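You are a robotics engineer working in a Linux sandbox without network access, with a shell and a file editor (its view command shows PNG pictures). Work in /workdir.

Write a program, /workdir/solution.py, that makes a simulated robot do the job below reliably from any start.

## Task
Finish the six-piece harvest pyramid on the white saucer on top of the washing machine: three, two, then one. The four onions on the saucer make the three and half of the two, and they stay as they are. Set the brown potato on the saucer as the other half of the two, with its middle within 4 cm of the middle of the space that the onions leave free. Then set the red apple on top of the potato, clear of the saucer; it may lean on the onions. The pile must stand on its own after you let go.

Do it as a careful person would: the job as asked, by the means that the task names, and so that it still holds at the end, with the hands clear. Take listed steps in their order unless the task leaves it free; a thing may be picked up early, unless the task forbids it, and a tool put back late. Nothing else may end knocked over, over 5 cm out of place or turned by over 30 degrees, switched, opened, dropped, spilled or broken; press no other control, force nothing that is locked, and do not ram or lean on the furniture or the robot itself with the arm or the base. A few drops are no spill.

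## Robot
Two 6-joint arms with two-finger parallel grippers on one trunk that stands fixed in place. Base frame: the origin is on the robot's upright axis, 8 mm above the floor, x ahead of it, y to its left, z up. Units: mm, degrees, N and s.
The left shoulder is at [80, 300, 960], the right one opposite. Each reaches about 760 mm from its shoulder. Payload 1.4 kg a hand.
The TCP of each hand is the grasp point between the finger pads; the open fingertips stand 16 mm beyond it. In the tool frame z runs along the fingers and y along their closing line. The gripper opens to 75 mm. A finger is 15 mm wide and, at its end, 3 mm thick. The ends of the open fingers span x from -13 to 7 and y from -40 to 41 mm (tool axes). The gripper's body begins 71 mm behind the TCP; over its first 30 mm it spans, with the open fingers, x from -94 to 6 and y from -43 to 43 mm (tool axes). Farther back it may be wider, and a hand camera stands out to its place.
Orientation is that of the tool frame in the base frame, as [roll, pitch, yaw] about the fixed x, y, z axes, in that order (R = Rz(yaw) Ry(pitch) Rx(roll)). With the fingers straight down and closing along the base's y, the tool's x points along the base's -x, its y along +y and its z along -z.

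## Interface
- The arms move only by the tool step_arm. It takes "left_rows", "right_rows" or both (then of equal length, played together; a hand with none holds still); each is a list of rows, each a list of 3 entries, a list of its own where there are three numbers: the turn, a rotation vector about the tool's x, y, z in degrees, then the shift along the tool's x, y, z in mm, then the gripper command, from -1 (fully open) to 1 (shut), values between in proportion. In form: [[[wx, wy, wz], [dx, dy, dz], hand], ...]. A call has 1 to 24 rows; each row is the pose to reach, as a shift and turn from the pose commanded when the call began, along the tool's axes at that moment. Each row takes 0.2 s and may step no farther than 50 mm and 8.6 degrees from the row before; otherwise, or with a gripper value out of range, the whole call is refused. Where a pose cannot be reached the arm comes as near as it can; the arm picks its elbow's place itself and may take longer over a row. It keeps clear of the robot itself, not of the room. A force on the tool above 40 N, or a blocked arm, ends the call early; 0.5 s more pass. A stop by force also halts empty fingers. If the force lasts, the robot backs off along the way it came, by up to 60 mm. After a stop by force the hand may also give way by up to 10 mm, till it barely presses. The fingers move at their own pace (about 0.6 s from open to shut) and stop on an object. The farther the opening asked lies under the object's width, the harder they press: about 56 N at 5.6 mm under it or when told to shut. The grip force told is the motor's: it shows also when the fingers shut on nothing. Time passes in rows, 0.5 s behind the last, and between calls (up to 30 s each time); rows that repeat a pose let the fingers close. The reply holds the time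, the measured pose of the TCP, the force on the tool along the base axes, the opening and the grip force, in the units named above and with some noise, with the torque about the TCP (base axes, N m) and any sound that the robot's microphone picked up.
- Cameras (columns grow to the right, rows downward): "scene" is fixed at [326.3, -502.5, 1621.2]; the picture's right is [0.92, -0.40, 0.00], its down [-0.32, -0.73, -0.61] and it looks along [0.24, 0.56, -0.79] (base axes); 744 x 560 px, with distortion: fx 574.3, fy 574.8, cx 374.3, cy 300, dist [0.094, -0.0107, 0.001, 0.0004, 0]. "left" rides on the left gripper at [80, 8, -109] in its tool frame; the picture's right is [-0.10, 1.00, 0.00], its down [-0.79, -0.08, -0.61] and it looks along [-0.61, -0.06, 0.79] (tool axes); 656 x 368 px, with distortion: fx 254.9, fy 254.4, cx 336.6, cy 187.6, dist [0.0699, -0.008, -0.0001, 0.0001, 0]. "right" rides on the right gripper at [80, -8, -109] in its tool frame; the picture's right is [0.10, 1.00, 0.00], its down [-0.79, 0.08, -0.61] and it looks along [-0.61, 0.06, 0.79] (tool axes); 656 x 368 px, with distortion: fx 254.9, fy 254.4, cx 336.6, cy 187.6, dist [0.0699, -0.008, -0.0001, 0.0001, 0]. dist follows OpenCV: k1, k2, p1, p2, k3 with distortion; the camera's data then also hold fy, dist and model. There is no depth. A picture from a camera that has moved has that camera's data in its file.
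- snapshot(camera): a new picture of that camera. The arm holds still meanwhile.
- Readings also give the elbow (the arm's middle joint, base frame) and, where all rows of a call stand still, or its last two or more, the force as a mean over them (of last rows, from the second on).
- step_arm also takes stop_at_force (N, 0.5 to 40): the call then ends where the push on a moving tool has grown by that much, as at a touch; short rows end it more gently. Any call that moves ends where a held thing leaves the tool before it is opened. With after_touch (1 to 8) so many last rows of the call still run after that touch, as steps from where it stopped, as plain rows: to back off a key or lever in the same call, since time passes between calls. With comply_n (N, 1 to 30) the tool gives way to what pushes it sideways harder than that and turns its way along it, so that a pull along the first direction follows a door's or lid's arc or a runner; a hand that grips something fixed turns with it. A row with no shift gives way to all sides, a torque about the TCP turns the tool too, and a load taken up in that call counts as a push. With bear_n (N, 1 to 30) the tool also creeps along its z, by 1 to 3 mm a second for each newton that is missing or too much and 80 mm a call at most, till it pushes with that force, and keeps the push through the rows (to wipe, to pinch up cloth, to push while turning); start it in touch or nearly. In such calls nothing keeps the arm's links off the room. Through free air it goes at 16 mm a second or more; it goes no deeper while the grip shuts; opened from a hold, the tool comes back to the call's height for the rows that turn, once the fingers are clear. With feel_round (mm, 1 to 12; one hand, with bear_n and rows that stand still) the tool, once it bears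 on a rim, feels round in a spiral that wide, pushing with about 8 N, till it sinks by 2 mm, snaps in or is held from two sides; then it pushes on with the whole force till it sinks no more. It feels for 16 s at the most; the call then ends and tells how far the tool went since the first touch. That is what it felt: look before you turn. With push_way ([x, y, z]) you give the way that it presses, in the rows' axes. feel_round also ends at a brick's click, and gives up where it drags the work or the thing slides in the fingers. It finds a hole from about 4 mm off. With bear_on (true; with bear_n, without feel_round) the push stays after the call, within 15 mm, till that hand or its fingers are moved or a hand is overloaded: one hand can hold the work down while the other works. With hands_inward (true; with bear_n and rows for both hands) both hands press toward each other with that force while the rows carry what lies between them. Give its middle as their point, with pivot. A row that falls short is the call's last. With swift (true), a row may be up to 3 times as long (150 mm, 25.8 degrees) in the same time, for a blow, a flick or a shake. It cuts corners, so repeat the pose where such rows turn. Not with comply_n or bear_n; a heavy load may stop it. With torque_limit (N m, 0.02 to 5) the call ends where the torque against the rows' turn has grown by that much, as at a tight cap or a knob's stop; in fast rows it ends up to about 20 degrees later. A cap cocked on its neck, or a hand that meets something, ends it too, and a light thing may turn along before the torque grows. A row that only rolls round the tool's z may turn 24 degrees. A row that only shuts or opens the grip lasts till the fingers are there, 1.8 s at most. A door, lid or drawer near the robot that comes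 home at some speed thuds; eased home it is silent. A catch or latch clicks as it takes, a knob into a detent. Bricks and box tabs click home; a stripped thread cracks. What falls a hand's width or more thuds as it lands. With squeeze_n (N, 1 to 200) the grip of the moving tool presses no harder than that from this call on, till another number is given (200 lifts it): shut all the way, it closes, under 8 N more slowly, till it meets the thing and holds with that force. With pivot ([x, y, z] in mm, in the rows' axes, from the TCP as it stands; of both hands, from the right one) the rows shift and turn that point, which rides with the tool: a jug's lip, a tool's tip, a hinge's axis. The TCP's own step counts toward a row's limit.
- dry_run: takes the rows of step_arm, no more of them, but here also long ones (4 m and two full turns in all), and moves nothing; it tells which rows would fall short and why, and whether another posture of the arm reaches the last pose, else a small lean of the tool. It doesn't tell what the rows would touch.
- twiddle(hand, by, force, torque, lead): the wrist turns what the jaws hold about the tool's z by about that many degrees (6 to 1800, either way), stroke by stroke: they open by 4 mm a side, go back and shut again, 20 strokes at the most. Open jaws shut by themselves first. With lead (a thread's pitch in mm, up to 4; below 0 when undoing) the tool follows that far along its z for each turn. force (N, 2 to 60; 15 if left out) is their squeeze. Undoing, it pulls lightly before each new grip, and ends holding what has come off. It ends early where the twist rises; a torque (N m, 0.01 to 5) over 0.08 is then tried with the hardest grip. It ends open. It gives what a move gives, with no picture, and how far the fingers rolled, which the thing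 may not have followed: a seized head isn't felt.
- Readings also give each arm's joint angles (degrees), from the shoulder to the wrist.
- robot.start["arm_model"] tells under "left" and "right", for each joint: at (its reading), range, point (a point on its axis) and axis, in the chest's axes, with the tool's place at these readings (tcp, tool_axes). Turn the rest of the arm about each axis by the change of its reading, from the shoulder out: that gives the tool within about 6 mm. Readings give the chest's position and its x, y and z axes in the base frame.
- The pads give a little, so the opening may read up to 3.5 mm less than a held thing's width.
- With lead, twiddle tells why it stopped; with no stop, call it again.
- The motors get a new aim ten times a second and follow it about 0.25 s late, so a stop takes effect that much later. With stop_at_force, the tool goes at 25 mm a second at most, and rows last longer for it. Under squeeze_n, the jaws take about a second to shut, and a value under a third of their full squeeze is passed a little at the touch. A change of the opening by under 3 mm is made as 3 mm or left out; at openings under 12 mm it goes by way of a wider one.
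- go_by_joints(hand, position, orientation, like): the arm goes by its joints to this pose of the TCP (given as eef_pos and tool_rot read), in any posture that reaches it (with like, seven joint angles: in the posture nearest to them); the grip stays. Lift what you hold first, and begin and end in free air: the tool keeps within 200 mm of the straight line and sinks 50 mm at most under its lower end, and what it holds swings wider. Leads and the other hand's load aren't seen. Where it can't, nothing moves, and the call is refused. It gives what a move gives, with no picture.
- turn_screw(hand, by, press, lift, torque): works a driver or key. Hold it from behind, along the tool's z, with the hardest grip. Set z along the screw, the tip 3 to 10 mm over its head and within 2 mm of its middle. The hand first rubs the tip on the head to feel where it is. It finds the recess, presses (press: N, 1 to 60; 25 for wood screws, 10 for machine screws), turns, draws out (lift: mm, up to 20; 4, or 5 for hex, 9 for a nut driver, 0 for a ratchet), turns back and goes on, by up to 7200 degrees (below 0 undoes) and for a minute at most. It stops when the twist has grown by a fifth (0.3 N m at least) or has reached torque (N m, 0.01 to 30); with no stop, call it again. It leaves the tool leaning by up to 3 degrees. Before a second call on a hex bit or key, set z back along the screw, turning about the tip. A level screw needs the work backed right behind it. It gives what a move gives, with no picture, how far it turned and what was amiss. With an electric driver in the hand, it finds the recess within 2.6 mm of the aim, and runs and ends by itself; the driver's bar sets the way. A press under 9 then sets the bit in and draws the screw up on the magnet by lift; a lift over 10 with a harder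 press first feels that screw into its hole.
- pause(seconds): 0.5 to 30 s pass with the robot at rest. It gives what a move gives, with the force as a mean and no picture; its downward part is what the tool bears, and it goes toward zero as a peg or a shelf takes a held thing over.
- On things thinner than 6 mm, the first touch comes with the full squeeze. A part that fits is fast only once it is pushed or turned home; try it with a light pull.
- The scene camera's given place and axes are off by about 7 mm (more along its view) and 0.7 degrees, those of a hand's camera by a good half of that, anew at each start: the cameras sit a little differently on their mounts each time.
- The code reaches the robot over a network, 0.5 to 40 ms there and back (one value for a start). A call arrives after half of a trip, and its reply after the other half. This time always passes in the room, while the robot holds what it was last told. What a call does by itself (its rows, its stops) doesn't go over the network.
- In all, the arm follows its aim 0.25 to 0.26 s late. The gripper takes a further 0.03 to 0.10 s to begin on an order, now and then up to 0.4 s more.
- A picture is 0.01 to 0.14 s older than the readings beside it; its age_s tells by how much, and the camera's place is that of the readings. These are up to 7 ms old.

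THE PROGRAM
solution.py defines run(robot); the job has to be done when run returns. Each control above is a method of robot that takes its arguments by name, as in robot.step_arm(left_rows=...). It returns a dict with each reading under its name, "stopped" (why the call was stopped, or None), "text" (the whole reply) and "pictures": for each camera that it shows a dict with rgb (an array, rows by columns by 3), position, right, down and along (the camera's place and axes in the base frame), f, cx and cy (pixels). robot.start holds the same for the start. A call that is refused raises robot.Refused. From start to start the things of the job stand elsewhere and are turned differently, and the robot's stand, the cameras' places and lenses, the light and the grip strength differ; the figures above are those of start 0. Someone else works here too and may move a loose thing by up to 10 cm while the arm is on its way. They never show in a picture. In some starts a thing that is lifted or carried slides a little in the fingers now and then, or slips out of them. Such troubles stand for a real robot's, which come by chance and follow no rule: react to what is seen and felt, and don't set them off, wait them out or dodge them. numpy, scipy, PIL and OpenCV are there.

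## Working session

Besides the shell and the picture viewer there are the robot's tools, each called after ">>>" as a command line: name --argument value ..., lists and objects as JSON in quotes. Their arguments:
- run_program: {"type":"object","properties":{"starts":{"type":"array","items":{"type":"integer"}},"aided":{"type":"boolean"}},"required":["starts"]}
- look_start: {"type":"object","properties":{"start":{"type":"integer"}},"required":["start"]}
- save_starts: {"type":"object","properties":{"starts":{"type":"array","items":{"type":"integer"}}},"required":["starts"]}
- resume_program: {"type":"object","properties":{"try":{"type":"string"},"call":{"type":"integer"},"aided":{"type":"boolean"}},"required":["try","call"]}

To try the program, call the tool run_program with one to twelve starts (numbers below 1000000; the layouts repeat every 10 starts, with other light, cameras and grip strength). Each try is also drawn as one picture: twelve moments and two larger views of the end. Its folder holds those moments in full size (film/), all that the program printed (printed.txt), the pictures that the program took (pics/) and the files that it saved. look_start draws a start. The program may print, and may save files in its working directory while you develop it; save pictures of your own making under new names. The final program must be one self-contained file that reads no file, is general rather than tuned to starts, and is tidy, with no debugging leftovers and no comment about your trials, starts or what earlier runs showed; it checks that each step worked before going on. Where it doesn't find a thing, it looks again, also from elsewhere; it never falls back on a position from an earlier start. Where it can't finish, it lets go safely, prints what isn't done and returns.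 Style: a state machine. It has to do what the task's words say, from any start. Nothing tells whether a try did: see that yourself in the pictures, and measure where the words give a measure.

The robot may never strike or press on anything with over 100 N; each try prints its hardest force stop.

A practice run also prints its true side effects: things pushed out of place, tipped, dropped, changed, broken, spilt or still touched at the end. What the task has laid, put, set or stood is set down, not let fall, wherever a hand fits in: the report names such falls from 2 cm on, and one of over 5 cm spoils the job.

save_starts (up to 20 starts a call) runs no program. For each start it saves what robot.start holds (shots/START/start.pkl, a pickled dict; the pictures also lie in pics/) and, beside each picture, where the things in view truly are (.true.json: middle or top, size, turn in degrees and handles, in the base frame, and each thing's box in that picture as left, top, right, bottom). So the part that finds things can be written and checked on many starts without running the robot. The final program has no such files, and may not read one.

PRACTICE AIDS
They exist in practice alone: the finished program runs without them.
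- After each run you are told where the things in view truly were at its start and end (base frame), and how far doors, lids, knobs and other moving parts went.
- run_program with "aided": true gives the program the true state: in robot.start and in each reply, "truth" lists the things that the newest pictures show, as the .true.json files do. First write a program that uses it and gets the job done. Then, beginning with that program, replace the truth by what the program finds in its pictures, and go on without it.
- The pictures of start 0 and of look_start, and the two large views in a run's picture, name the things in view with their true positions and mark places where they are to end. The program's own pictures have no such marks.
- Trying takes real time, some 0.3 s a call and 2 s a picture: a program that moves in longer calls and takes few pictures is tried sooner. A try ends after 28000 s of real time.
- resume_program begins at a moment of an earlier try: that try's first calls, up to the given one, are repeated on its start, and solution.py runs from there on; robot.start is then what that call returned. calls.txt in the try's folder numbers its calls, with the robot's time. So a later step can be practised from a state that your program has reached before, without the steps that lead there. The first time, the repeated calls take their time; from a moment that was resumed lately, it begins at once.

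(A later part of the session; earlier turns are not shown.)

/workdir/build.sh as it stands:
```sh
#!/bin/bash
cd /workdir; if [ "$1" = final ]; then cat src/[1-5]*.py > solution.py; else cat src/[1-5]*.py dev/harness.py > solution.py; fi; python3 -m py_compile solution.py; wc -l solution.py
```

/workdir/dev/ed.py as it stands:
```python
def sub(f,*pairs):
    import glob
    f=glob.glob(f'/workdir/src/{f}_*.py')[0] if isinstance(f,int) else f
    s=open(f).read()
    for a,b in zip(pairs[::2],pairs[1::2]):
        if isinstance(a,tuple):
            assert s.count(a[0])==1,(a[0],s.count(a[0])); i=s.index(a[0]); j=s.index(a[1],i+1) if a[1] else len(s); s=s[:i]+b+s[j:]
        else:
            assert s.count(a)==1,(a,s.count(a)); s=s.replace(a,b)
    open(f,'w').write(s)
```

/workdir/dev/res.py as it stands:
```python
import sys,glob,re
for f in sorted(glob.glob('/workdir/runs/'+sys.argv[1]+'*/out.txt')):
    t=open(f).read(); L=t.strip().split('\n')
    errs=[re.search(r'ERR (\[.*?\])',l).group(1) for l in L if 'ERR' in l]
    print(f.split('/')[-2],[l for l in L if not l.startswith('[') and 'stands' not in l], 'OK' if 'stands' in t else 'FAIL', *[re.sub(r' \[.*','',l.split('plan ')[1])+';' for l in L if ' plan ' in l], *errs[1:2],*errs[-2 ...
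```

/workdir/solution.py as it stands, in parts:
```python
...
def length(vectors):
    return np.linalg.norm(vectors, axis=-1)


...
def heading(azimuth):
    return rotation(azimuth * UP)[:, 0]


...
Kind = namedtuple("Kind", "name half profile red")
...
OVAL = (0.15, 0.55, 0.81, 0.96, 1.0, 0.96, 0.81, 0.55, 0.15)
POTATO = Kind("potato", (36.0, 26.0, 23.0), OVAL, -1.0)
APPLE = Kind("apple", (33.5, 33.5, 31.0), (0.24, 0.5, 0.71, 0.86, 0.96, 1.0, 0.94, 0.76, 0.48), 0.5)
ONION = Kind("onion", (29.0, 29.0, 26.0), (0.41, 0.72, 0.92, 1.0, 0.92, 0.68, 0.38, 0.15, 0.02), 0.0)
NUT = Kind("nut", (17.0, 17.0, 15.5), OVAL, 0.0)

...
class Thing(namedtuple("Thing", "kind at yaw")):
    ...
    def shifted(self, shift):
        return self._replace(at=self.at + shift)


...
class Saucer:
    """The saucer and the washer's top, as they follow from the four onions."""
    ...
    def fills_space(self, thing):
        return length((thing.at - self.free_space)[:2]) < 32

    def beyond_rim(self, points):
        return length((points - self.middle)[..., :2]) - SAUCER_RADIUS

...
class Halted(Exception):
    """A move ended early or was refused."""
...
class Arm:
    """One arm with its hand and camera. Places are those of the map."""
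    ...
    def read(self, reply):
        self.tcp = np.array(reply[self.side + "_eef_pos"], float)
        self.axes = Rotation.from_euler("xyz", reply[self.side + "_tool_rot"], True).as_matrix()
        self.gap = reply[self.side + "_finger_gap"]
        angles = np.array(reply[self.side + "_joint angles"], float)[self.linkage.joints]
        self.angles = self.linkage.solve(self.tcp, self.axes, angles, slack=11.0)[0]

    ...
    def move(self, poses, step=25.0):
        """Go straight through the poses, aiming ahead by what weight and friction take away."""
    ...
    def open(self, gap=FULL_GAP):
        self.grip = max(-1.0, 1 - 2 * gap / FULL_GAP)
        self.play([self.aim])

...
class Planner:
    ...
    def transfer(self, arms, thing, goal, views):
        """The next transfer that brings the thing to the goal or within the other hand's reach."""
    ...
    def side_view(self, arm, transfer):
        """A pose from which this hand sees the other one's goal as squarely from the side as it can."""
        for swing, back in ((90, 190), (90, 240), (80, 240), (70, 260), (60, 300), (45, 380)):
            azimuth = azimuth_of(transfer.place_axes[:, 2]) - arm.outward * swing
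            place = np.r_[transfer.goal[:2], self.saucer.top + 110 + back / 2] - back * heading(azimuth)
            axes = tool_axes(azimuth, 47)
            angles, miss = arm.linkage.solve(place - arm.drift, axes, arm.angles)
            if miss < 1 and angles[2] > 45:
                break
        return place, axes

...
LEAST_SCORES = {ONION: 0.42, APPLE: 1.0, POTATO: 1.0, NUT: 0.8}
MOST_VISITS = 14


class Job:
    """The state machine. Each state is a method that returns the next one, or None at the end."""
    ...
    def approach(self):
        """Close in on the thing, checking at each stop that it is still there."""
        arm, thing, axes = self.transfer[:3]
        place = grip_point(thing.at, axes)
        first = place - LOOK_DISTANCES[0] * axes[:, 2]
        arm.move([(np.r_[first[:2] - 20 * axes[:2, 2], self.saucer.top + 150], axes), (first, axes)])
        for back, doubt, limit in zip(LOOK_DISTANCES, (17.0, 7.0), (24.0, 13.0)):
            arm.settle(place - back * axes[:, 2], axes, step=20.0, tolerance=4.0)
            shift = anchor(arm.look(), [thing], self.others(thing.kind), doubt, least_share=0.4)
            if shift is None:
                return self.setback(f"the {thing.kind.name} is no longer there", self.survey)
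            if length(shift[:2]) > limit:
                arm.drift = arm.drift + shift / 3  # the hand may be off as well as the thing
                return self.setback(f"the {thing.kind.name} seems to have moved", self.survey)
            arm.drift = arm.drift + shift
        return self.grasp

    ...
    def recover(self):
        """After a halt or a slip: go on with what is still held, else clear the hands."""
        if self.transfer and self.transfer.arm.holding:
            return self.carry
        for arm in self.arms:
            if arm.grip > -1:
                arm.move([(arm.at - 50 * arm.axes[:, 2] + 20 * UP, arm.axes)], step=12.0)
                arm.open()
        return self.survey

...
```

>>> run_program --starts '[100,101,102,103,104,105,106,107,108,109]'

```text
start 100: the program ran to its end; ended at 130 s after 115 calls; force stops 0; side effects: none; picture: runs/019_start100/film.png
truly, at the start (base frame, mm): potato middle [518.0, 221.0, 874.0], turned -22.0 degrees; pot saucer middle [688.0, 53.0, 865.0], turned 1.0 degrees; apple middle [758.0, -180.0, 882.0], turned 121.0 degrees; washing machine power button middle [367.0, -215.0, 804.0], slid to -0.0 (shut 0.0, open 3.0); detergent drawer middle [418.0, 231.0, 769.0], slid to 0.0 (shut 0.0, open 140.0); washing machine start button middle [367.0, -215.0, 758.0], slid to -0.0 (shut 0.0, open 3.0); washing machine programme dial middle [349.0, 39.0, 779.0], turned to -0.0 degrees (shut 0.0, open 240.0); onion middle [704.0, 114.0, 906.0], turned 1.0 degrees; onion middle [655.0, 18.0, 906.0], turned 1.0 degrees; onion middle [710.0, 54.0, 906.0], turned 1.0 degrees; walnut middle [814.0, 221.0, 867.0], turned 1.0 degrees; onion middle [707.0, -8.0, 906.0], turned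 1.0 degrees
truly, at the end (base frame, mm): potato middle [636.0, 88.0, 902.0], turned -34.0 degrees; pot saucer middle [688.0, 53.0, 865.0], turned 1.0 degrees; apple middle [636.0, 86.0, 956.0], turned 156.0 degrees; washing machine power button middle [367.0, -215.0, 804.0], slid to -0.0 (shut 0.0, open 3.0); detergent drawer middle [418.0, 231.0, 769.0], slid to 0.0 (shut 0.0, open 140.0); washing machine start button middle [367.0, -215.0, 758.0], slid to -0.0 (shut 0.0, open 3.0); onion middle [704.0, 114.0, 906.0], turned 1.0 degrees; onion middle [655.0, 18.0, 906.0], turned 1.0 degrees
truly, parts that move: washing machine power button slides from 0 (shut) to 3 (open) mm: -0 at the start, -0 to -0 on the way, -0 at the end; detergent drawer slides from 0 (shut) to 140 (open) mm: 0 at the start, 0 to 0 on the way, 0 at the end; washing machine start button slides from 0 (shut) to 3 (open) mm: -0 at the start, -0 to -0 on the way, -0 at the end; washing machine programme dial turns from 0 (shut) to 240 (open) degrees: -0 at the start, -0 to -0 on the way, -0 at the end; washer water tap turns from 0 (shut) to 90 (open) degrees: 90 at the start, 90 to 90 on the way, 90 at the end

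start 101: the program ran to its end; ended at 138 s after 122 calls; force stops 0; side effects: none; picture: runs/019_start101/film.png
truly, at the start (base frame, mm): potato middle [586.0, 294.0, 864.0], turned -26.0 degrees; pot saucer middle [729.0, 70.0, 855.0], turned 5.0 degrees; apple middle [667.0, -155.0, 872.0], turned -34.0 degrees; washing machine power button middle [468.0, -213.0, 794.0], slid to -0.0 (shut 0.0, open 3.0); detergent drawer middle [492.0, 236.0, 758.0], slid to 0.0 (shut 0.0, open 140.0); washing machine start button middle [468.0, -213.0, 748.0], slid to -0.0 (shut 0.0, open 3.0); washing machine programme dial middle [435.0, 41.0, 769.0], turned to -0.0 degrees (shut 0.0, open 240.0); onion middle [742.0, 133.0, 896.0], turned 5.0 degrees; onion middle [698.0, 34.0, 896.0], turned 5.0 degrees; onion middle [751.0, 72.0, 896.0], turned 5.0 degrees
truly, at the end (base frame, mm): potato middle [675.0, 104.0, 892.0], turned -35.0 degrees; pot saucer middle [729.0, 70.0, 855.0], turned 5.0 degrees; apple middle [679.0, 105.0, 946.0], turned -1.0 degrees; washing machine power button middle [468.0, -213.0, 794.0], slid to -0.0 (shut 0.0, open 3.0); detergent drawer middle [492.0, 236.0, 758.0], slid to 0.0 (shut 0.0, open 140.0); washing machine start button middle [468.0, -213.0, 748.0], slid to -0.0 (shut 0.0, open 3.0); washing machine programme dial middle [435.0, 41.0, 769.0], turned to -0.0 degrees (shut 0.0, open 240.0)
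truly, parts that move: washing machine power button slides from 0 (shut) to 3 (open) mm: -0 at the start, -0 to -0 on the way, -0 at the end; detergent drawer slides from 0 (shut) to 140 (open) mm: 0 at the start, 0 to 0 on the way, 0 at the end; washing machine start button slides from 0 (shut) to 3 (open) mm: -0 at the start, -0 to -0 on the way, -0 at the end; washing machine programme dial turns from 0 (shut) to 240 (open) degrees: -0 at the start, -0 to -0 on the way, -0 at the end

start 102: the program ran to its end; ended at 97 s after 86 calls; force stops 0; side effects: none; picture: runs/019_start102/film.png
truly, at the start (base frame, mm): potato middle [654.0, 238.0, 868.0], turned -75.0 degrees; pot saucer middle [615.0, -2.0, 858.0], turned 6.0 degrees; apple middle [694.0, -234.0, 876.0], turned 1.0 degrees; washing machine power button middle [293.0, -299.0, 798.0], slid to -0.0 (shut 0.0, open 3.0); detergent drawer middle [306.0, 150.0, 762.0], slid to 0.0 (shut 0.0, open 140.0); washing machine programme dial middle [254.0, -47.0, 773.0], turned to -0.0 degrees (shut 0.0, open 240.0); onion middle [584.0, -40.0, 899.0], turned 6.0 degrees; onion middle [626.0, 60.0, 899.0], turned 6.0 degrees; onion middle [639.0, -61.0, 899.0], turned 6.0 degrees; walnut middle [726.0, 176.0, 860.0], turned 6.0 degrees; onion middle [636.0, 0.0, 899.0], turned 6.0 degrees
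truly, at the end (base frame, mm): potato middle [564.0, 33.0, 895.0], turned -40.0 degrees; pot saucer middle [615.0, -2.0, 858.0], turned 6.0 degrees; apple middle [564.0, 32.0, 949.0], turned 29.0 degrees; washing machine power button middle [293.0, -299.0, 798.0], slid to -0.0 (shut 0.0, open 3.0); onion middle [584.0, -40.0, 899.0], turned 6.0 degrees; washing machine programme dial middle [254.0, -47.0, 773.0], turned to -0.0 degrees (shut 0.0, open 240.0); onion middle [639.0, -61.0, 899.0], turned 6.0 degrees; onion middle [626.0, 60.0, 899.0], turned 6.0 degrees; onion middle [636.0, 0.0, 899.0], turned 6.0 degrees
truly, parts that move: washing machine power button slides from 0 (shut) to 3 (open) mm: -0 at the start, -0 to -0 on the way, -0 at the end; detergent drawer slides from 0 (shut) to 140 (open) mm: 0 at the start, 0 to 0 on the way, 0 at the end; washing machine programme dial turns from 0 (shut) to 240 (open) degrees: -0 at the start, -0 to -0 on the way, -0 at the end; washer water tap turns from 0 (shut) to 90 (open) degrees: 90 at the start, 90 to 90 on the way, 90 at the end

start 103: the program ran to its end; ended at 89 s after 87 calls; force stops 0; side effects: none; picture: runs/019_start103/film.png
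truly, at the start (base frame, mm): potato middle [513.0, 184.0, 863.0], turned -48.0 degrees; pot saucer middle [527.0, 32.0, 854.0], turned 3.0 degrees; apple middle [542.0, -165.0, 871.0], turned 4.0 degrees; washing machine power button middle [401.0, -236.0, 793.0], slid to -0.0 (shut 0.0, open 3.0); washing machine start button middle [401.0, -236.0, 747.0], slid to -0.0 (shut 0.0, open 3.0); detergent drawer middle [438.0, 212.0, 758.0], slid to 0.0 (shut 0.0, open 140.0); onion middle [542.0, 94.0, 895.0], turned 3.0 degrees; walnut middle [648.0, 204.0, 856.0], turned 3.0 degrees; washing machine programme dial middle [375.0, 18.0, 768.0], turned to -0.0 degrees (shut 0.0, open 240.0); onion middle [549.0, 33.0, 895.0], turned 3.0 degrees; onion middle [549.0, -28.0, 895.0], turned 3.0 degrees; onion middle [495.0, -4.0, 895.0], turned 3.0 degrees
truly, at the end (base frame, mm): potato middle [474.0, 70.0, 891.0], turned -13.0 degrees; pot saucer middle [527.0, 32.0, 854.0], turned 3.0 degrees; apple middle [475.0, 71.0, 945.0], turned 29.0 degrees; washing machine power button middle [401.0, -236.0, 793.0], slid to -0.0 (shut 0.0, open 3.0); onion middle [542.0, 94.0, 895.0], turned 3.0 degrees; washing machine start button middle [401.0, -236.0, 747.0], slid to -0.0 (shut 0.0, open 3.0); onion middle [495.0, -4.0, 895.0], turned 3.0 degrees; detergent drawer middle [438.0, 212.0, 758.0], slid to 0.0 (shut 0.0, open 140.0); onion middle [549.0, -28.0, 895.0], turned 3.0 degrees; onion middle [549.0, 33.0, 895.0], turned 3.0 degrees; walnut middle [648.0, 204.0, 856.0], turned 3.0 degrees; washing machine programme dial middle [375.0, 18.0, 768.0], turned to -0.0 degrees (shut 0.0, open 240.0)
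truly, parts that move: washing machine power button slides from 0 (shut) to 3 (open) mm: -0 at the start, -0 to -0 on the way, -0 at the end; washing machine start button slides from 0 (shut) to 3 (open) mm: -0 at the start, -0 to -0 on the way, -0 at the end; detergent drawer slides from 0 (shut) to 140 (open) mm: 0 at the start, 0 to 0 on the way, 0 at the end; washing machine programme dial turns from 0 (shut) to 240 (open) degrees: -0 at the start, -0 to -0 on the way, -0 at the end

start 104: the program ran to its end; ended at 141 s after 123 calls; force stops 0; side effects: none; picture: runs/019_start104/film.png
truly, at the start (base frame, mm): potato middle [631.0, 272.0, 864.0], turned 45.0 degrees; pot saucer middle [660.0, 74.0, 855.0], turned 6.0 degrees; apple middle [751.0, -129.0, 872.0], turned 103.0 degrees; washing machine power button middle [457.0, -209.0, 794.0], slid to -0.0 (shut 0.0, open 3.0); detergent drawer middle [471.0, 240.0, 759.0], slid to 0.0 (shut 0.0, open 140.0); washing machine start button middle [457.0, -209.0, 748.0], slid to -0.0 (shut 0.0, open 3.0); washing machine programme dial middle [418.0, 44.0, 769.0], turned to -0.0 degrees (shut 0.0, open 240.0); onion middle [672.0, 137.0, 896.0], turned 6.0 degrees; onion middle [630.0, 37.0, 896.0], turned 6.0 degrees; onion middle [682.0, 77.0, 896.0], turned 6.0 degrees; walnut middle [772.0, 252.0, 857.0], turned 6.0 degrees; onion middle [685.0, 16.0, 896.0], turned 6.0 degrees
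truly, at the end (base frame, mm): potato middle [604.0, 110.0, 892.0], turned -10.0 degrees; pot saucer middle [660.0, 74.0, 855.0], turned 6.0 degrees; apple middle [603.0, 109.0, 946.0], turned 130.0 degrees; washing machine power button middle [457.0, -209.0, 794.0], slid to -0.0 (shut 0.0, open 3.0); detergent drawer middle [471.0, 240.0, 759.0], slid to 0.0 (shut 0.0, open 140.0); washing machine start button middle [457.0, -209.0, 748.0], slid to -0.0 (shut 0.0, open 3.0); washing machine programme dial middle [418.0, 44.0, 769.0], turned to -0.0 degrees (shut 0.0, open 240.0); onion middle [672.0, 137.0, 896.0], turned 6.0 degrees; onion middle [630.0, 37.0, 896.0], turned 6.0 degrees; onion middle [682.0, 77.0, 896.0], turned 6.0 degrees
truly, parts that move: washing machine power button slides from 0 (shut) to 3 (open) mm: -0 at the start, -0 to -0 on the way, -0 at the end; detergent drawer slides from 0 (shut) to 140 (open) mm: 0 at the start, 0 to 0 on the way, 0 at the end; washing machine start button slides from 0 (shut) to 3 (open) mm: -0 at the start, -0 to -0 on the way, -0 at the end; washing machine programme dial turns from 0 (shut) to 240 (open) degrees: -0 at the start, -0 to -0 on the way, -0 at the end

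start 105: the program ran to its end; ended at 94 s after 86 calls; force stops 0; side effects: none; picture: runs/019_start105/film.png
truly, at the start (base frame, mm): potato middle [651.0, 202.0, 877.0], turned 179.0 degrees; pot saucer middle [655.0, -25.0, 868.0], turned 2.0 degrees; apple middle [631.0, -276.0, 885.0], turned 29.0 degrees; washing machine power button middle [421.0, -291.0, 807.0], slid to -0.0 (shut 0.0, open 3.0); washing machine start button middle [421.0, -291.0, 761.0], slid to -0.0 (shut 0.0, open 3.0); detergent drawer middle [471.0, 155.0, 772.0], slid to 0.0 (shut 0.0, open 140.0); washing machine programme dial middle [402.0, -37.0, 782.0], turned to -0.0 degrees (shut 0.0, open 240.0); onion middle [622.0, -60.0, 909.0], turned 2.0 degrees; onion middle [674.0, -85.0, 909.0], turned 2.0 degrees; onion middle [671.0, 36.0, 909.0], turned 2.0 degrees; onion middle [677.0, -24.0, 909.0], turned 2.0 degrees; walnut middle [780.0, 143.0, 870.0], turned 2.0 degrees
truly, at the end (base frame, mm): potato middle [602.0, 11.0, 905.0], turned 152.0 degrees; pot saucer middle [655.0, -25.0, 868.0], turned 2.0 degrees; apple middle [602.0, 12.0, 959.0], turned 54.0 degrees; washing machine power button middle [421.0, -291.0, 807.0], slid to -0.0 (shut 0.0, open 3.0); washing machine start button middle [421.0, -291.0, 761.0], slid to -0.0 (shut 0.0, open 3.0); detergent drawer middle [471.0, 155.0, 772.0], slid to 0.0 (shut 0.0, open 140.0); washing machine programme dial middle [402.0, -37.0, 782.0], turned to -0.0 degrees (shut 0.0, open 240.0); onion middle [622.0, -60.0, 909.0], turned 2.0 degrees; onion middle [674.0, -85.0, 909.0], turned 2.0 degrees; onion middle [671.0, 37.0, 909.0], turned 2.0 degrees
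truly, parts that move: washing machine power button slides from 0 (shut) to 3 (open) mm: -0 at the start, -0 to -0 on the way, -0 at the end; washing machine start button slides from 0 (shut) to 3 (open) mm: -0 at the start, -0 to -0 on the way, -0 at the end; detergent drawer slides from 0 (shut) to 140 (open) mm: 0 at the start, 0 to 0 on the way, 0 at the end; washing machine programme dial turns from 0 (shut) to 240 (open) degrees: -0 at the start, -0 to -0 on the way, -0 at the end

start 106: the program ran to its end; ended at 89 s after 84 calls; force stops 0; side effects: none; picture: runs/019_start106/film.png
truly, at the start (base frame, mm): potato middle [585.0, 197.0, 869.0], turned 12.0 degrees; pot saucer middle [522.0, -33.0, 860.0], turned -5.0 degrees; apple middle [417.0, -284.0, 877.0], turned 127.0 degrees; washing machine power button middle [358.0, -279.0, 799.0], slid to -0.0 (shut 0.0, open 3.0); washing machine start button middle [358.0, -279.0, 753.0], slid to -0.0 (shut 0.0, open 3.0); detergent drawer middle [461.0, 158.0, 764.0], slid to 0.0 (shut 0.0, open 140.0); onion middle [484.0, -64.0, 901.0], turned -5.0 degrees; washing machine programme dial middle [370.0, -24.0, 774.0], turned to -0.0 degrees (shut 0.0, open 240.0); onion middle [534.0, -96.0, 901.0], turned -5.0 degrees; onion middle [545.0, 26.0, 901.0], turned -5.0 degrees; walnut middle [666.0, 119.0, 861.0], turned -5.0 degrees; onion middle [543.0, -35.0, 901.0], turned -5.0 degrees
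truly, at the end (base frame, mm): potato middle [475.0, 12.0, 897.0], turned -21.0 degrees; pot saucer middle [522.0, -33.0, 860.0], turned -5.0 degrees; apple middle [471.0, 11.0, 951.0], turned 157.0 degrees; washing machine power button middle [358.0, -279.0, 799.0], slid to -0.0 (shut 0.0, open 3.0); onion middle [485.0, -64.0, 901.0], turned -5.0 degrees; onion middle [534.0, -96.0, 901.0], turned -5.0 degrees; washing machine start button middle [358.0, -279.0, 753.0], slid to -0.0 (shut 0.0, open 3.0); onion middle [544.0, -35.0, 901.0], turned -5.0 degrees; detergent drawer middle [461.0, 158.0, 764.0], slid to 0.0 (shut 0.0, open 140.0); onion middle [545.0, 26.0, 901.0], turned -5.0 degrees; walnut middle [666.0, 119.0, 861.0], turned -5.0 degrees
truly, parts that move: washing machine power button slides from 0 (shut) to 3 (open) mm: -0 at the start, -0 to -0 on the way, -0 at the end; washing machine start button slides from 0 (shut) to 3 (open) mm: -0 at the start, -0 to -0 on the way, -0 at the end; detergent drawer slides from 0 (shut) to 140 (open) mm: 0 at the start, 0 to 0 on the way, 0 at the end; washing machine programme dial turns from 0 (shut) to 240 (open) degrees: -0 at the start, -0 to -0 on the way, -0 at the end

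start 107: the program ran to its end; ended at 95 s after 91 calls; force stops 0; side effects: none; picture: runs/019_start107/film.png
truly, at the start (base frame, mm): potato middle [641.0, 107.0, 870.0], turned -118.0 degrees; pot saucer middle [546.0, -164.0, 861.0], turned -6.0 degrees; apple middle [642.0, -326.0, 878.0], turned 163.0 degrees; washing machine power button middle [348.0, -305.0, 800.0], slid to -0.0 (shut 0.0, open 3.0); washing machine start button middle [348.0, -305.0, 754.0], slid to -0.0 (shut 0.0, open 3.0); onion middle [508.0, -195.0, 902.0], turned -6.0 degrees; onion middle [557.0, -227.0, 902.0], turned -6.0 degrees; detergent drawer middle [455.0, 131.0, 765.0], slid to 0.0 (shut 0.0, open 140.0); onion middle [568.0, -167.0, 902.0], turned -6.0 degrees; onion middle [570.0, -106.0, 902.0], turned -6.0 degrees; washing machine programme dial middle [363.0, -50.0, 775.0], turned to -0.0 degrees (shut 0.0, open 240.0); walnut middle [692.0, -13.0, 862.0], turned -6.0 degrees
truly, at the end (base frame, mm): potato middle [500.0, -125.0, 898.0], turned 164.0 degrees; pot saucer middle [546.0, -164.0, 861.0], turned -6.0 degrees; apple middle [502.0, -125.0, 952.0], turned -178.0 degrees; onion middle [508.0, -195.0, 902.0], turned -6.0 degrees; onion middle [557.0, -227.0, 902.0], turned -6.0 degrees; washing machine power button middle [348.0, -305.0, 800.0], slid to -0.0 (shut 0.0, open 3.0); onion middle [568.0, -167.0, 902.0], turned -6.0 degrees; washing machine start button middle [348.0, -305.0, 754.0], slid to -0.0 (shut 0.0, open 3.0); onion middle [570.0, -106.0, 902.0], turned -6.0 degrees; detergent drawer middle [455.0, 131.0, 765.0], slid to 0.0 (shut 0.0, open 140.0); washing machine programme dial middle [363.0, -50.0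, 775.0], turned to -0.0 degrees (shut 0.0, open 240.0)
truly, parts that move: washing machine power button slides from 0 (shut) to 3 (open) mm: -0 at the start, -0 to -0 on the way, -0 at the end; washing machine start button slides from 0 (shut) to 3 (open) mm: -0 at the start, -0 to -0 on the way, -0 at the end; detergent drawer slides from 0 (shut) to 140 (open) mm: 0 at the start, 0 to 0 on the way, 0 at the end; washing machine programme dial turns from 0 (shut) to 240 (open) degrees: -0 at the start, -0 to -0 on the way, -0 at the end

start 108: the program ran to its end; ended at 103 s after 99 calls; force stops 0; side effects: none; picture: runs/019_start108/film.png
truly, at the start (base frame, mm): potato middle [662.0, 284.0, 882.0], turned -10.0 degrees; pot saucer middle [643.0, 38.0, 873.0], turned 6.0 degrees; apple middle [635.0, -194.0, 890.0], turned 106.0 degrees; washing machine power button middle [330.0, -258.0, 812.0], slid to -0.0 (shut 0.0, open 3.0); washing machine start button middle [330.0, -258.0, 766.0], slid to -0.0 (shut 0.0, open 3.0); detergent drawer middle [342.0, 191.0, 777.0], slid to 0.0 (shut 0.0, open 140.0); onion middle [654.0, 101.0, 914.0], turned 6.0 degrees; washing machine programme dial middle [290.0, -6.0, 787.0], turned to -0.0 degrees (shut 0.0, open 240.0); walnut middle [753.0, 217.0, 875.0], turned 6.0 degrees; onion middle [613.0, 1.0, 914.0], turned 6.0 degrees; onion middle [665.0, 41.0, 914.0], turned 6.0 degrees; onion middle [667.0, -20.0, 914.0], turned 6.0 degrees
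truly, at the end (base frame, mm): potato middle [590.0, 73.0, 910.0], turned -31.0 degrees; pot saucer middle [643.0, 38.0, 873.0], turned 6.0 degrees; apple middle [588.0, 71.0, 964.0], turned 131.0 degrees; washing machine power button middle [330.0, -258.0, 812.0], slid to -0.0 (shut 0.0, open 3.0); washing machine start button middle [330.0, -258.0, 766.0], slid to -0.0 (shut 0.0, open 3.0); detergent drawer middle [342.0, 191.0, 777.0], slid to 0.0 (shut 0.0, open 140.0); onion middle [654.0, 101.0, 914.0], turned 6.0 degrees; onion middle [613.0, 1.0, 914.0], turned 6.0 degrees; onion middle [665.0, 41.0, 914.0], turned 6.0 degrees
truly, parts that move: washing machine power button slides from 0 (shut) to 3 (open) mm: -0 at the start, -0 to -0 on the way, -0 at the end; washing machine start button slides from 0 (shut) to 3 (open) mm: -0 at the start, -0 to -0 on the way, -0 at the end; detergent drawer slides from 0 (shut) to 140 (open) mm: 0 at the start, 0 to 0 on the way, 0 at the end; washing machine programme dial turns from 0 (shut) to 240 (open) degrees: -0 at the start, -0 to -0 on the way, -0 at the end; washer water tap turns from 0 (shut) to 90 (open) degrees: 90 at the start, 90 to 90 on the way, 90 at the end

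start 109: the program ran to its end; ended at 97 s after 88 calls; force stops 0; side effects: none; picture: runs/019_start109/film.png
truly, at the start (base frame, mm): potato middle [453.0, 215.0, 866.0], turned -114.0 degrees; pot saucer middle [550.0, 43.0, 857.0], turned 1.0 degrees; apple middle [495.0, -128.0, 874.0], turned 157.0 degrees; washing machine power button middle [376.0, -307.0, 796.0], slid to -0.0 (shut 0.0, open 3.0); washing machine start button middle [376.0, -307.0, 750.0], slid to -0.0 (shut 0.0, open 3.0); detergent drawer middle [428.0, 139.0, 761.0], slid to 0.0 (shut 0.0, open 140.0); onion middle [567.0, 104.0, 898.0], turned 1.0 degrees; washing machine programme dial middle [359.0, -52.0, 771.0], turned to -0.0 degrees (shut 0.0, open 240.0); walnut middle [676.0, 211.0, 859.0], turned 1.0 degrees; onion middle [572.0, 44.0, 898.0], turned 1.0 degrees; onion middle [517.0, 8.0, 898.0], turned 1.0 degrees; onion middle [570.0, -17.0, 898.0], turned 1.0 degrees
truly, at the end (base frame, mm): potato middle [501.0, 80.0, 894.0], turned 168.0 degrees; pot saucer middle [550.0, 43.0, 857.0], turned 1.0 degrees; apple middle [503.0, 78.0, 948.0], turned 176.0 degrees; washing machine power button middle [376.0, -307.0, 796.0], slid to -0.0 (shut 0.0, open 3.0); onion middle [567.0, 104.0, 898.0], turned 1.0 degrees; washing machine start button middle [376.0, -307.0, 750.0], slid to -0.0 (shut 0.0, open 3.0); onion middle [517.0, 8.0, 898.0], turned 1.0 degrees; detergent drawer middle [428.0, 139.0, 761.0], slid to 0.0 (shut 0.0, open 140.0); onion middle [572.0, 44.0, 898.0], turned 1.0 degrees; onion middle [569.0, -18.0, 898.0], turned 1.0 degrees; walnut middle [676.0, 211.0, 859.0], turned 1.0 degrees
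truly, parts that move: washing machine power button slides from 0 (shut) to 3 (open) mm: -0 at the start, -0 to -0 on the way, -0 at the end; washing machine start button slides from 0 (shut) to 3 (open) mm: -0 at the start, -0 to -0 on the way, -0 at the end; detergent drawer slides from 0 (shut) to 140 (open) mm: 0 at the start, 0 to 0 on the way, 0 at the end; washing machine programme dial turns from 0 (shut) to 240 (open) degrees: -0 at the start, -0 to -0 on the way, -0 at the end
```

```bash
cd /workdir && cp -r src src_019; python3 dev/res.py 019; grep -h -E "grasp|lower" runs/019*/out.txt | grep -o "load.*gap [0-9.]*" | tr '\n' ';'
```

```text
019_start100 [] OK left potato tilt 51 az -19 -> -29; right apple tilt 60 az 9 -> 34; left apple tilt 55 az -31 -> -21;
019_start101 [] OK left potato tilt 51 az -11 -> -19; right apple tilt 46 az 14 -> 32; left apple tilt 60 az -32 -> -19;
019_start102 [] OK left potato tilt 55 az -53 -> -19; right apple tilt 51 az 7 -> 34;
019_start103 [] OK left potato tilt 40 az -57 -> -23; right apple tilt 40 az 14 -> 39;
019_start104 [] OK left potato tilt 46 az 35 -> -21; right apple tilt 60 az 14 -> 28; left apple tilt 46 az -36 -> -21;
019_start105 [] OK left potato tilt 46 az -1 -> -27; right apple tilt 55 az 4 -> 31;
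019_start106 [] OK left potato tilt 40 az 4 -> -35; right apple tilt 40 az 1 -> 36;
019_start107 [] OK left potato tilt 55 az 30 -> -36; right apple tilt 40 az -2 -> 22;
019_start108 [] OK left potato tilt 46 az -4 -> -25; right apple tilt 60 az 8 -> 33;
019_start109 [] OK left potato tilt 40 az 49 -> -29; right apple tilt 46 az 21 -> 40;
load [6.7 0.  3.8] gap 51.4;load [6.5 0.1 3.7] gap 51.1;load [2.8 0.5 2.3] gap 62.6;load [2.8 0.5 2.3] gap 62.6;load [0.5 1.5 3.4] gap 66.8;load [0.8 1.5 3.5] gap 66.6;load [3.4 0.1 8.9] gap 50.0;load [3.8 0.2 9.3] gap 50.0;load [-5.9 -1.4  6.6] gap 66.6;load [-5.9 -1.4  6.6] gap 66.6;load [ 2.4 -1.5  5.9] gap 63.7;load [ 2.4 -1.5  5.5] gap 63.5;load [-2.6 -0.9  2.6] gap 50.8;load [-2.7 -1.   2.7] gap 50.8;load [ 3.9 -0.8  5. ] gap 66.7;load [ 4.4 -0.8  4.9] gap 66.7;load [ 1.1 -1.7  5.8] gap 51.7;load [ 1.1 -1.2  5.7] gap 51.3;load [ 1.4 -1.5  6.8] gap 65.4;load [ 1.9 -1.5  6.8] gap 65.4;load [ 0.3 -0.1  4.9] gap 50.9;load [ 0.2 -0.2  4.8] gap 50.5;load [ 4.5 -0.7  2.7] gap 66.1;load [ 4.5 -0.7  2.7] gap 66.1;load [-4.8  0.   6. ] gap 63.5;load [-4.7  0.   6. ] gap 63.5;load [2.9 0.  6.9] gap 51.8;load [2.9 0.1 6.8] gap 51.8;load [ 5.1 -1.1  4.4] gap 61.8;load [ 5.9 -0.7  4.6] gap 61.8;load [5.3 0.4 2.3] gap 50.7;load [ 5.1 -0.1  2. ] gap 50.0;load [ 4.6 -0.2  5.3] gap 65.9;load [5.6 0.3 5.2] gap 64.8;load [-3.6  2.5  4.8] gap 52.5;load [-3.2  2.2  5.2] gap 51.3;load [2.1 0.6 5.1] gap 64.4;load [2.8 0.1 5.7] gap 62.3;load [ 4.7 -0.3  4.8] gap 52.1;load [ 4.6 -0.3  4.7] gap 52.1;load [ 4.3 -0.1  2.7] gap 66.0;load [5.  0.2 2.6] gap 66.0;load [-0.5  1.9  5. ] gap 49.9;load [3.1 0.5 6.7] gap 49.9;load [-1.1 -0.9  5.5] gap 66.7;load [-1.  -0.3  5.7] gap 66.7;
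```

View /workdir/runs/019_start104/film.png

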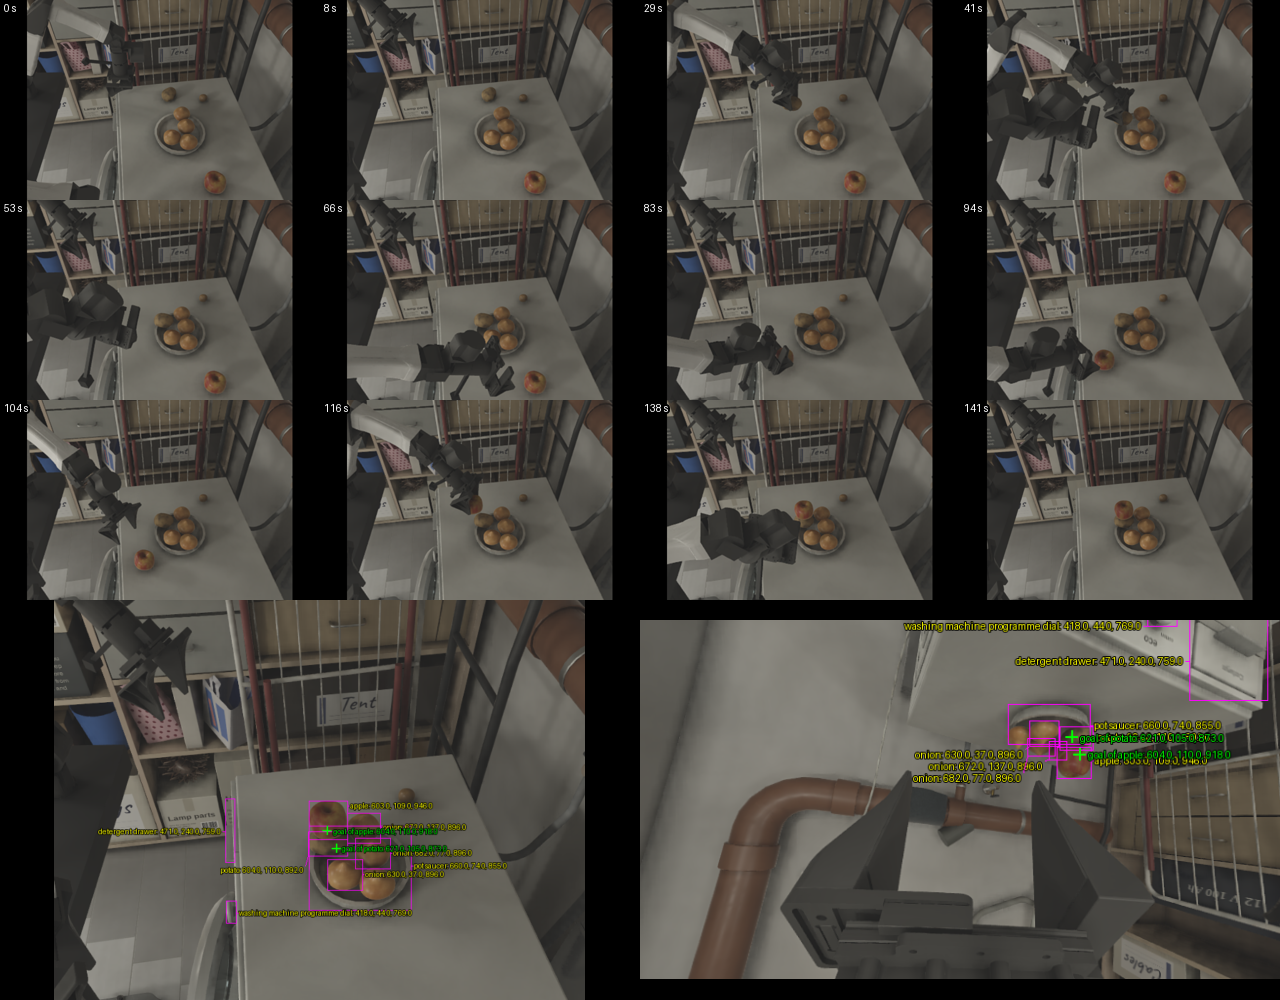

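```bash
cd /workdir && python3 - <<'E'
exec(open('dev/ed.py').read())
sub(1,'''POTATO = Kind("potato", (36.0, 26.0, 23.0), OVAL, -1.0)
APPLE = Kind("apple", (33.5, 33.5, 31.0), (0.24, 0.5, 0.71, 0.86, 0.96, 1.0, 0.94, 0.76, 0.48), 0.5)
ONION = Kind("onion", (29.0, 29.0, 26.0), (0.41, 0.72, 0.92, 1.0, 0.92, 0.68, 0.38, 0.15, 0.02), 0.0)
''','''HEART = (0.24, 0.5, 0.71, 0.86, 0.96, 1.0, 0.94, 0.76, 0.48)
BULB = (0.41, 0.72, 0.92, 1.0, 0.92, 0.68, 0.38, 0.15, 0.02)
POTATO = Kind("potato", (36.0, 26.0, 23.0), OVAL, -1.0)
APPLE = Kind("apple", (33.5, 33.5, 31.0), HEART, 0.5)
ONION = Kind("onion", (29.0, 29.0, 26.0), BULB, 0.0)
''')
sub(4,'''"""A pose from which this hand sees the other one's goal as squarely from the side as it can."""''','''"""A pose from which this hand sees the other one's goal, from the side if it can."""''',
'''            place = np.r_[transfer.goal[:2], self.saucer.top + 110 + back / 2] - back * heading(azimuth)
''','''            place = transfer.goal - back * heading(azimuth)
            place[2] = self.saucer.top + 110 + back / 2
''')
sub(5,'''        arm.move([(np.r_[first[:2] - 20 * axes[:2, 2], self.saucer.top + 150], axes), (first, axes)])
''','''        above = np.r_[first[:2] - 20 * axes[:2, 2], self.saucer.top + 150]
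        arm.move([(above, axes), (first, axes)])
''','''        if self.transfer and self.transfer.arm.holding:
''','''        if self.visits[self.recover] > MOST_RECOVERIES:
            return self.give_up
        if self.transfer and self.transfer.arm.holding:
''',"MOST_VISITS = 14\n","MOST_VISITS = 14\nMOST_RECOVERIES = 6\n")
E
cat > dev/faults.py <<'E'

MOST_VISITS = 12
_instrument = instrument
def instrument(rb):
    rng = np.random.default_rng(int(np.asarray(rb.start['pictures']['scene']['rgb']).sum())); done = set()
    mode = rng.choice(MODES); print('MODE', mode)
    decide, grasp, play = Job.decide, Job.grasp, Arm.play
    def decide_(j):
        k = APPLE if POTATO in j.things and j.saucer.fills_space(j.things[POTATO]) else POTATO
        if mode == 'moved' and k not in done and k in j.things:
            done.add(k)
            while 1:
                s = heading(rng.uniform(0, 360)) * rng.uniform(15, 100); p = j.things[k].at + s
                if j.saucer.beyond_rim(p) > 55 and min(length(p - a.linkage.points[0]) for a in j.arms) < 700: break
            j.things[k] = j.things[k].shifted(s); print('FAULT map', k.name, s)
        return decide(j)
    def grasp_(j):
        r = grasp(j); k = j.transfer.thing.kind
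        if mode == 'pile' and k not in done and j.transfer.final:
            done.add(k); s = heading(rng.uniform(90, 270)) * rng.uniform(20, 100); print('FAULT pile', s)
            j.saucer = Saucer([t.shifted(s) for t in j.saucer.onions]); j.transfer = j.transfer._replace(goal=j.transfer.goal + s)
            if k is APPLE: j.things[POTATO] = j.things[POTATO].shifted(s)
        if mode == 'slip' and k not in done: done.add(k); j.transfer.arm.slip_in = int(rng.integers(2, 7)); print('FAULT slip', j.transfer.arm.slip_in)
        return r
    def play_(a, aims, **o):
        n = getattr(a, 'slip_in', None)
        if n is not None:
            if n < len(aims):
                a.slip_in = None; play(a, aims[:n + 1]); a.open(); a.grip = 1.0; play(a, [a.aim]); raise Halted('emulated slip')
            a.slip_in -= len(aims)
        play(a, aims, **o)
    decide_.__name__ = 'decide'; grasp_.__name__ = 'grasp'
    Job.decide, Job.grasp, Arm.play = decide_, grasp_, play_
    _instrument(rb)
E
./build.sh; cat dev/faults.py >> solution.py; echo "MODES=['moved']" >> solution.py
```

```text
1063 solution.py
```

>>> run_program --starts '[80,82,83,87]' --aided true

```text
start 80: the program ran to its end; ended at 153 s after 129 calls; force stops 0; side effects: none; picture: runs/020_start80/film.png
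truly, at the start (base frame, mm): potato middle [518.0, 221.0, 881.0], turned -22.0 degrees; pot saucer middle [688.0, 53.0, 872.0], turned 1.0 degrees; apple middle [758.0, -180.0, 889.0], turned 121.0 degrees; washing machine power button middle [367.0, -215.0, 811.0], slid to -0.0 (shut 0.0, open 3.0); detergent drawer middle [418.0, 231.0, 776.0], slid to 0.0 (shut 0.0, open 140.0); washing machine start button middle [367.0, -215.0, 765.0], slid to -0.0 (shut 0.0, open 3.0); washing machine programme dial middle [349.0, 39.0, 786.0], turned to -0.0 degrees (shut 0.0, open 240.0); onion middle [704.0, 114.0, 913.0], turned 1.0 degrees; onion middle [655.0, 18.0, 913.0], turned 1.0 degrees; onion middle [710.0, 54.0, 913.0], turned 1.0 degrees; walnut middle [814.0, 221.0, 873.0], turned 1.0 degrees; onion middle [707.0, -8.0, 913.0], turned 1.0 degrees
truly, at the end (base frame, mm): potato middle [635.0, 90.0, 909.0], turned -36.0 degrees; pot saucer middle [688.0, 53.0, 872.0], turned 1.0 degrees; apple middle [635.0, 89.0, 963.0], turned 155.0 degrees; washing machine power button middle [367.0, -215.0, 811.0], slid to -0.0 (shut 0.0, open 3.0); detergent drawer middle [418.0, 231.0, 776.0], slid to 0.0 (shut 0.0, open 140.0); washing machine start button middle [367.0, -215.0, 765.0], slid to -0.0 (shut 0.0, open 3.0); onion middle [704.0, 114.0, 913.0], turned 1.0 degrees; onion middle [655.0, 18.0, 913.0], turned 1.0 degrees
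truly, parts that move: washing machine power button slides from 0 (shut) to 3 (open) mm: -0 at the start, -0 to -0 on the way, -0 at the end; detergent drawer slides from 0 (shut) to 140 (open) mm: 0 at the start, 0 to 0 on the way, 0 at the end; washing machine start button slides from 0 (shut) to 3 (open) mm: -0 at the start, -0 to -0 on the way, -0 at the end; washing machine programme dial turns from 0 (shut) to 240 (open) degrees: -0 at the start, -0 to -0 on the way, -0 at the end; washer water tap turns from 0 (shut) to 90 (open) degrees: 90 at the start, 90 to 90 on the way, 90 at the end

start 82: the program ran to its end; ended at 117 s after 99 calls; force stops 0; side effects: none; picture: runs/020_start82/film.png
truly, at the start (base frame, mm): potato middle [654.0, 238.0, 872.0], turned -75.0 degrees; pot saucer middle [615.0, -2.0, 863.0], turned 6.0 degrees; apple middle [694.0, -234.0, 880.0], turned 1.0 degrees; washing machine power button middle [293.0, -299.0, 802.0], slid to -0.0 (shut 0.0, open 3.0); detergent drawer middle [306.0, 150.0, 767.0], slid to 0.0 (shut 0.0, open 140.0); washing machine programme dial middle [254.0, -47.0, 777.0], turned to -0.0 degrees (shut 0.0, open 240.0); onion middle [584.0, -40.0, 904.0], turned 6.0 degrees; onion middle [626.0, 60.0, 904.0], turned 6.0 degrees; onion middle [639.0, -61.0, 904.0], turned 6.0 degrees; walnut middle [726.0, 176.0, 865.0], turned 6.0 degrees; onion middle [636.0, 0.0, 904.0], turned 6.0 degrees
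truly, at the end (base frame, mm): potato middle [564.0, 33.0, 900.0], turned -41.0 degrees; pot saucer middle [615.0, -2.0, 863.0], turned 6.0 degrees; apple middle [565.0, 33.0, 954.0], turned 29.0 degrees; washing machine power button middle [293.0, -299.0, 802.0], slid to -0.0 (shut 0.0, open 3.0); detergent drawer middle [306.0, 150.0, 767.0], slid to 0.0 (shut 0.0, open 140.0); onion middle [584.0, -40.0, 904.0], turned 6.0 degrees; onion middle [626.0, 60.0, 904.0], turned 6.0 degrees; onion middle [639.0, -61.0, 904.0], turned 6.0 degrees; onion middle [636.0, 0.0, 904.0], turned 6.0 degrees
truly, parts that move: washing machine power button slides from 0 (shut) to 3 (open) mm: -0 at the start, -0 to -0 on the way, -0 at the end; detergent drawer slides from 0 (shut) to 140 (open) mm: 0 at the start, 0 to 0 on the way, 0 at the end; washing machine programme dial turns from 0 (shut) to 240 (open) degrees: -0 at the start, -0 to -0 on the way, -0 at the end; washer water tap turns from 0 (shut) to 90 (open) degrees: 90 at the start, 90 to 90 on the way, 90 at the end

start 83: the program ran to its end; ended at 107 s after 99 calls; force stops 0; side effects: none; picture: runs/020_start83/film.png
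truly, at the start (base frame, mm): potato middle [513.0, 184.0, 867.0], turned -48.0 degrees; pot saucer middle [527.0, 32.0, 858.0], turned 3.0 degrees; apple middle [542.0, -165.0, 875.0], turned 4.0 degrees; washing machine power button middle [401.0, -236.0, 797.0], slid to -0.0 (shut 0.0, open 3.0); washing machine start button middle [401.0, -236.0, 751.0], slid to -0.0 (shut 0.0, open 3.0); detergent drawer middle [438.0, 212.0, 762.0], slid to 0.0 (shut 0.0, open 140.0); onion middle [542.0, 94.0, 899.0], turned 3.0 degrees; walnut middle [648.0, 204.0, 859.0], turned 3.0 degrees; washing machine programme dial middle [375.0, 18.0, 772.0], turned to -0.0 degrees (shut 0.0, open 240.0); onion middle [549.0, -28.0, 899.0], turned 3.0 degrees; onion middle [495.0, -4.0, 899.0], turned 3.0 degrees; onion middle [549.0, 33.0, 899.0], turned 3.0 degrees
truly, at the end (base frame, mm): potato middle [475.0, 66.0, 895.0], turned -22.0 degrees; pot saucer middle [527.0, 32.0, 858.0], turned 3.0 degrees; apple middle [476.0, 66.0, 949.0], turned 29.0 degrees; washing machine power button middle [401.0, -236.0, 797.0], slid to -0.0 (shut 0.0, open 3.0); onion middle [542.0, 94.0, 899.0], turned 3.0 degrees; washing machine start button middle [401.0, -236.0, 751.0], slid to -0.0 (shut 0.0, open 3.0); onion middle [495.0, -4.0, 899.0], turned 3.0 degrees; detergent drawer middle [438.0, 212.0, 762.0], slid to 0.0 (shut 0.0, open 140.0); onion middle [549.0, -28.0, 899.0], turned 3.0 degrees; onion middle [549.0, 33.0, 899.0], turned 3.0 degrees; walnut middle [648.0, 204.0, 859.0], turned 3.0 degrees
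truly, parts that move: washing machine power button slides from 0 (shut) to 3 (open) mm: -0 at the start, -0 to -0 on the way, -0 at the end; washing machine start button slides from 0 (shut) to 3 (open) mm: -0 at the start, -0 to -0 on the way, -0 at the end; detergent drawer slides from 0 (shut) to 140 (open) mm: 0 at the start, 0 to 0 on the way, 0 at the end; washing machine programme dial turns from 0 (shut) to 240 (open) degrees: -0 at the start, -0 to -0 on the way, -0 at the end

start 87: the program ran to its end; ended at 115 s after 102 calls; force stops 0; side effects: none; picture: runs/020_start87/film.png
truly, at the start (base frame, mm): potato middle [641.0, 107.0, 874.0], turned -118.0 degrees; pot saucer middle [546.0, -164.0, 865.0], turned -6.0 degrees; apple middle [642.0, -326.0, 882.0], turned 163.0 degrees; washing machine power button middle [348.0, -305.0, 804.0], slid to -0.0 (shut 0.0, open 3.0); washing machine start button middle [348.0, -305.0, 758.0], slid to -0.0 (shut 0.0, open 3.0); onion middle [508.0, -195.0, 906.0], turned -6.0 degrees; onion middle [557.0, -227.0, 906.0], turned -6.0 degrees; detergent drawer middle [455.0, 131.0, 768.0], slid to 0.0 (shut 0.0, open 140.0); onion middle [568.0, -167.0, 906.0], turned -6.0 degrees; onion middle [570.0, -106.0, 906.0], turned -6.0 degrees; washing machine programme dial middle [363.0, -50.0, 779.0], turned to -0.0 degrees (shut 0.0, open 240.0); walnut middle [692.0, -13.0, 866.0], turned -6.0 degrees
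truly, at the end (base frame, mm): potato middle [499.0, -125.0, 902.0], turned 165.0 degrees; pot saucer middle [546.0, -164.0, 865.0], turned -6.0 degrees; apple middle [502.0, -124.0, 956.0], turned -174.0 degrees; onion middle [508.0, -195.0, 906.0], turned -6.0 degrees; onion middle [557.0, -227.0, 906.0], turned -6.0 degrees; washing machine power button middle [348.0, -305.0, 804.0], slid to -0.0 (shut 0.0, open 3.0); onion middle [568.0, -167.0, 906.0], turned -6.0 degrees; washing machine start button middle [348.0, -305.0, 758.0], slid to -0.0 (shut 0.0, open 3.0); onion middle [570.0, -106.0, 906.0], turned -6.0 degrees; detergent drawer middle [455.0, 131.0, 768.0], slid to 0.0 (shut 0.0, open 140.0); washing machine programme dial middle [363.0, -50.0, 779.0], turned to -0.0 degrees (shut 0.0, open 240.0)
truly, parts that move: washing machine power button slides from 0 (shut) to 3 (open) mm: -0 at the start, -0 to -0 on the way, -0 at the end; washing machine start button slides from 0 (shut) to 3 (open) mm: -0 at the start, -0 to -0 on the way, -0 at the end; detergent drawer slides from 0 (shut) to 140 (open) mm: 0 at the start, 0 to 0 on the way, 0 at the end; washing machine programme dial turns from 0 (shut) to 240 (open) degrees: -0 at the start, -0 to -0 on the way, -0 at the end
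```

```bash
cd /workdir && python3 dev/res.py 020
```

```text
020_start80 ['MODE moved', 'FAULT map potato [ 9.1 23.2  0. ]', 'FAULT map apple [-90.4 -39.6   0. ]', 'Setback: the apple is no longer there'] OK left potato tilt 51 az -15 -> -28; right apple tilt 46 az 8 -> 32; right apple tilt 60 az 10 -> 32; left apple tilt 55 az -32 -> -20; [ 4.  -0.4 -2.6] [ 2.3  0.2 -1.9]
020_start82 ['MODE moved', 'FAULT map potato [-68.7   3.9   0. ]', 'Setback: the potato seems to have moved', 'FAULT map apple [ 33.7 -23.4   0. ]', 'Setback: the apple seems to have moved'] OK left potato tilt 40 az -56 -> -21; left potato tilt 55 az -55 -> -21; right apple tilt 58 az 4 -> 34; right apple tilt 51 az 6 -> 34; [-0.5 -3.3  2.8] [ 2.1  2.2 -3. ]
020_start83 ['MODE moved', 'FAULT map potato [-99.6   5.8   0. ]', 'Setback: the potato is no longer there', 'FAULT map apple [ 6.  46.3  0. ]', 'Setback: the apple seems to have moved'] OK left potato tilt 40 az -52 -> -23; left potato tilt 40 az -48 -> -23; right apple tilt 40 az 60 -> 41; right apple tilt 40 az 15 -> 41; [ 1.6 -3.3  2. ] [ 1.9  3.  -2.3]
020_start87 ['MODE moved', 'FAULT map potato [ 1.6 65.2  0. ]', 'Setback: the potato is no longer there', 'FAULT map apple [-50.8  -6.7   0. ]', 'Setback: the apple seems to have moved'] OK left potato tilt 55 az 35 -> -36; left potato tilt 55 az 29 -> -36; right apple tilt 40 az 20 -> 21; right apple tilt 40 az -3 -> 21; [ 1.9  1.8 -2.2] [-0.8  1.4 -1.2]
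```

```bash
cd /workdir && ./build.sh; cat dev/faults.py >> solution.py; echo "MODES=['slip','pile']" >> solution.py
```

```text
1063 solution.py
```

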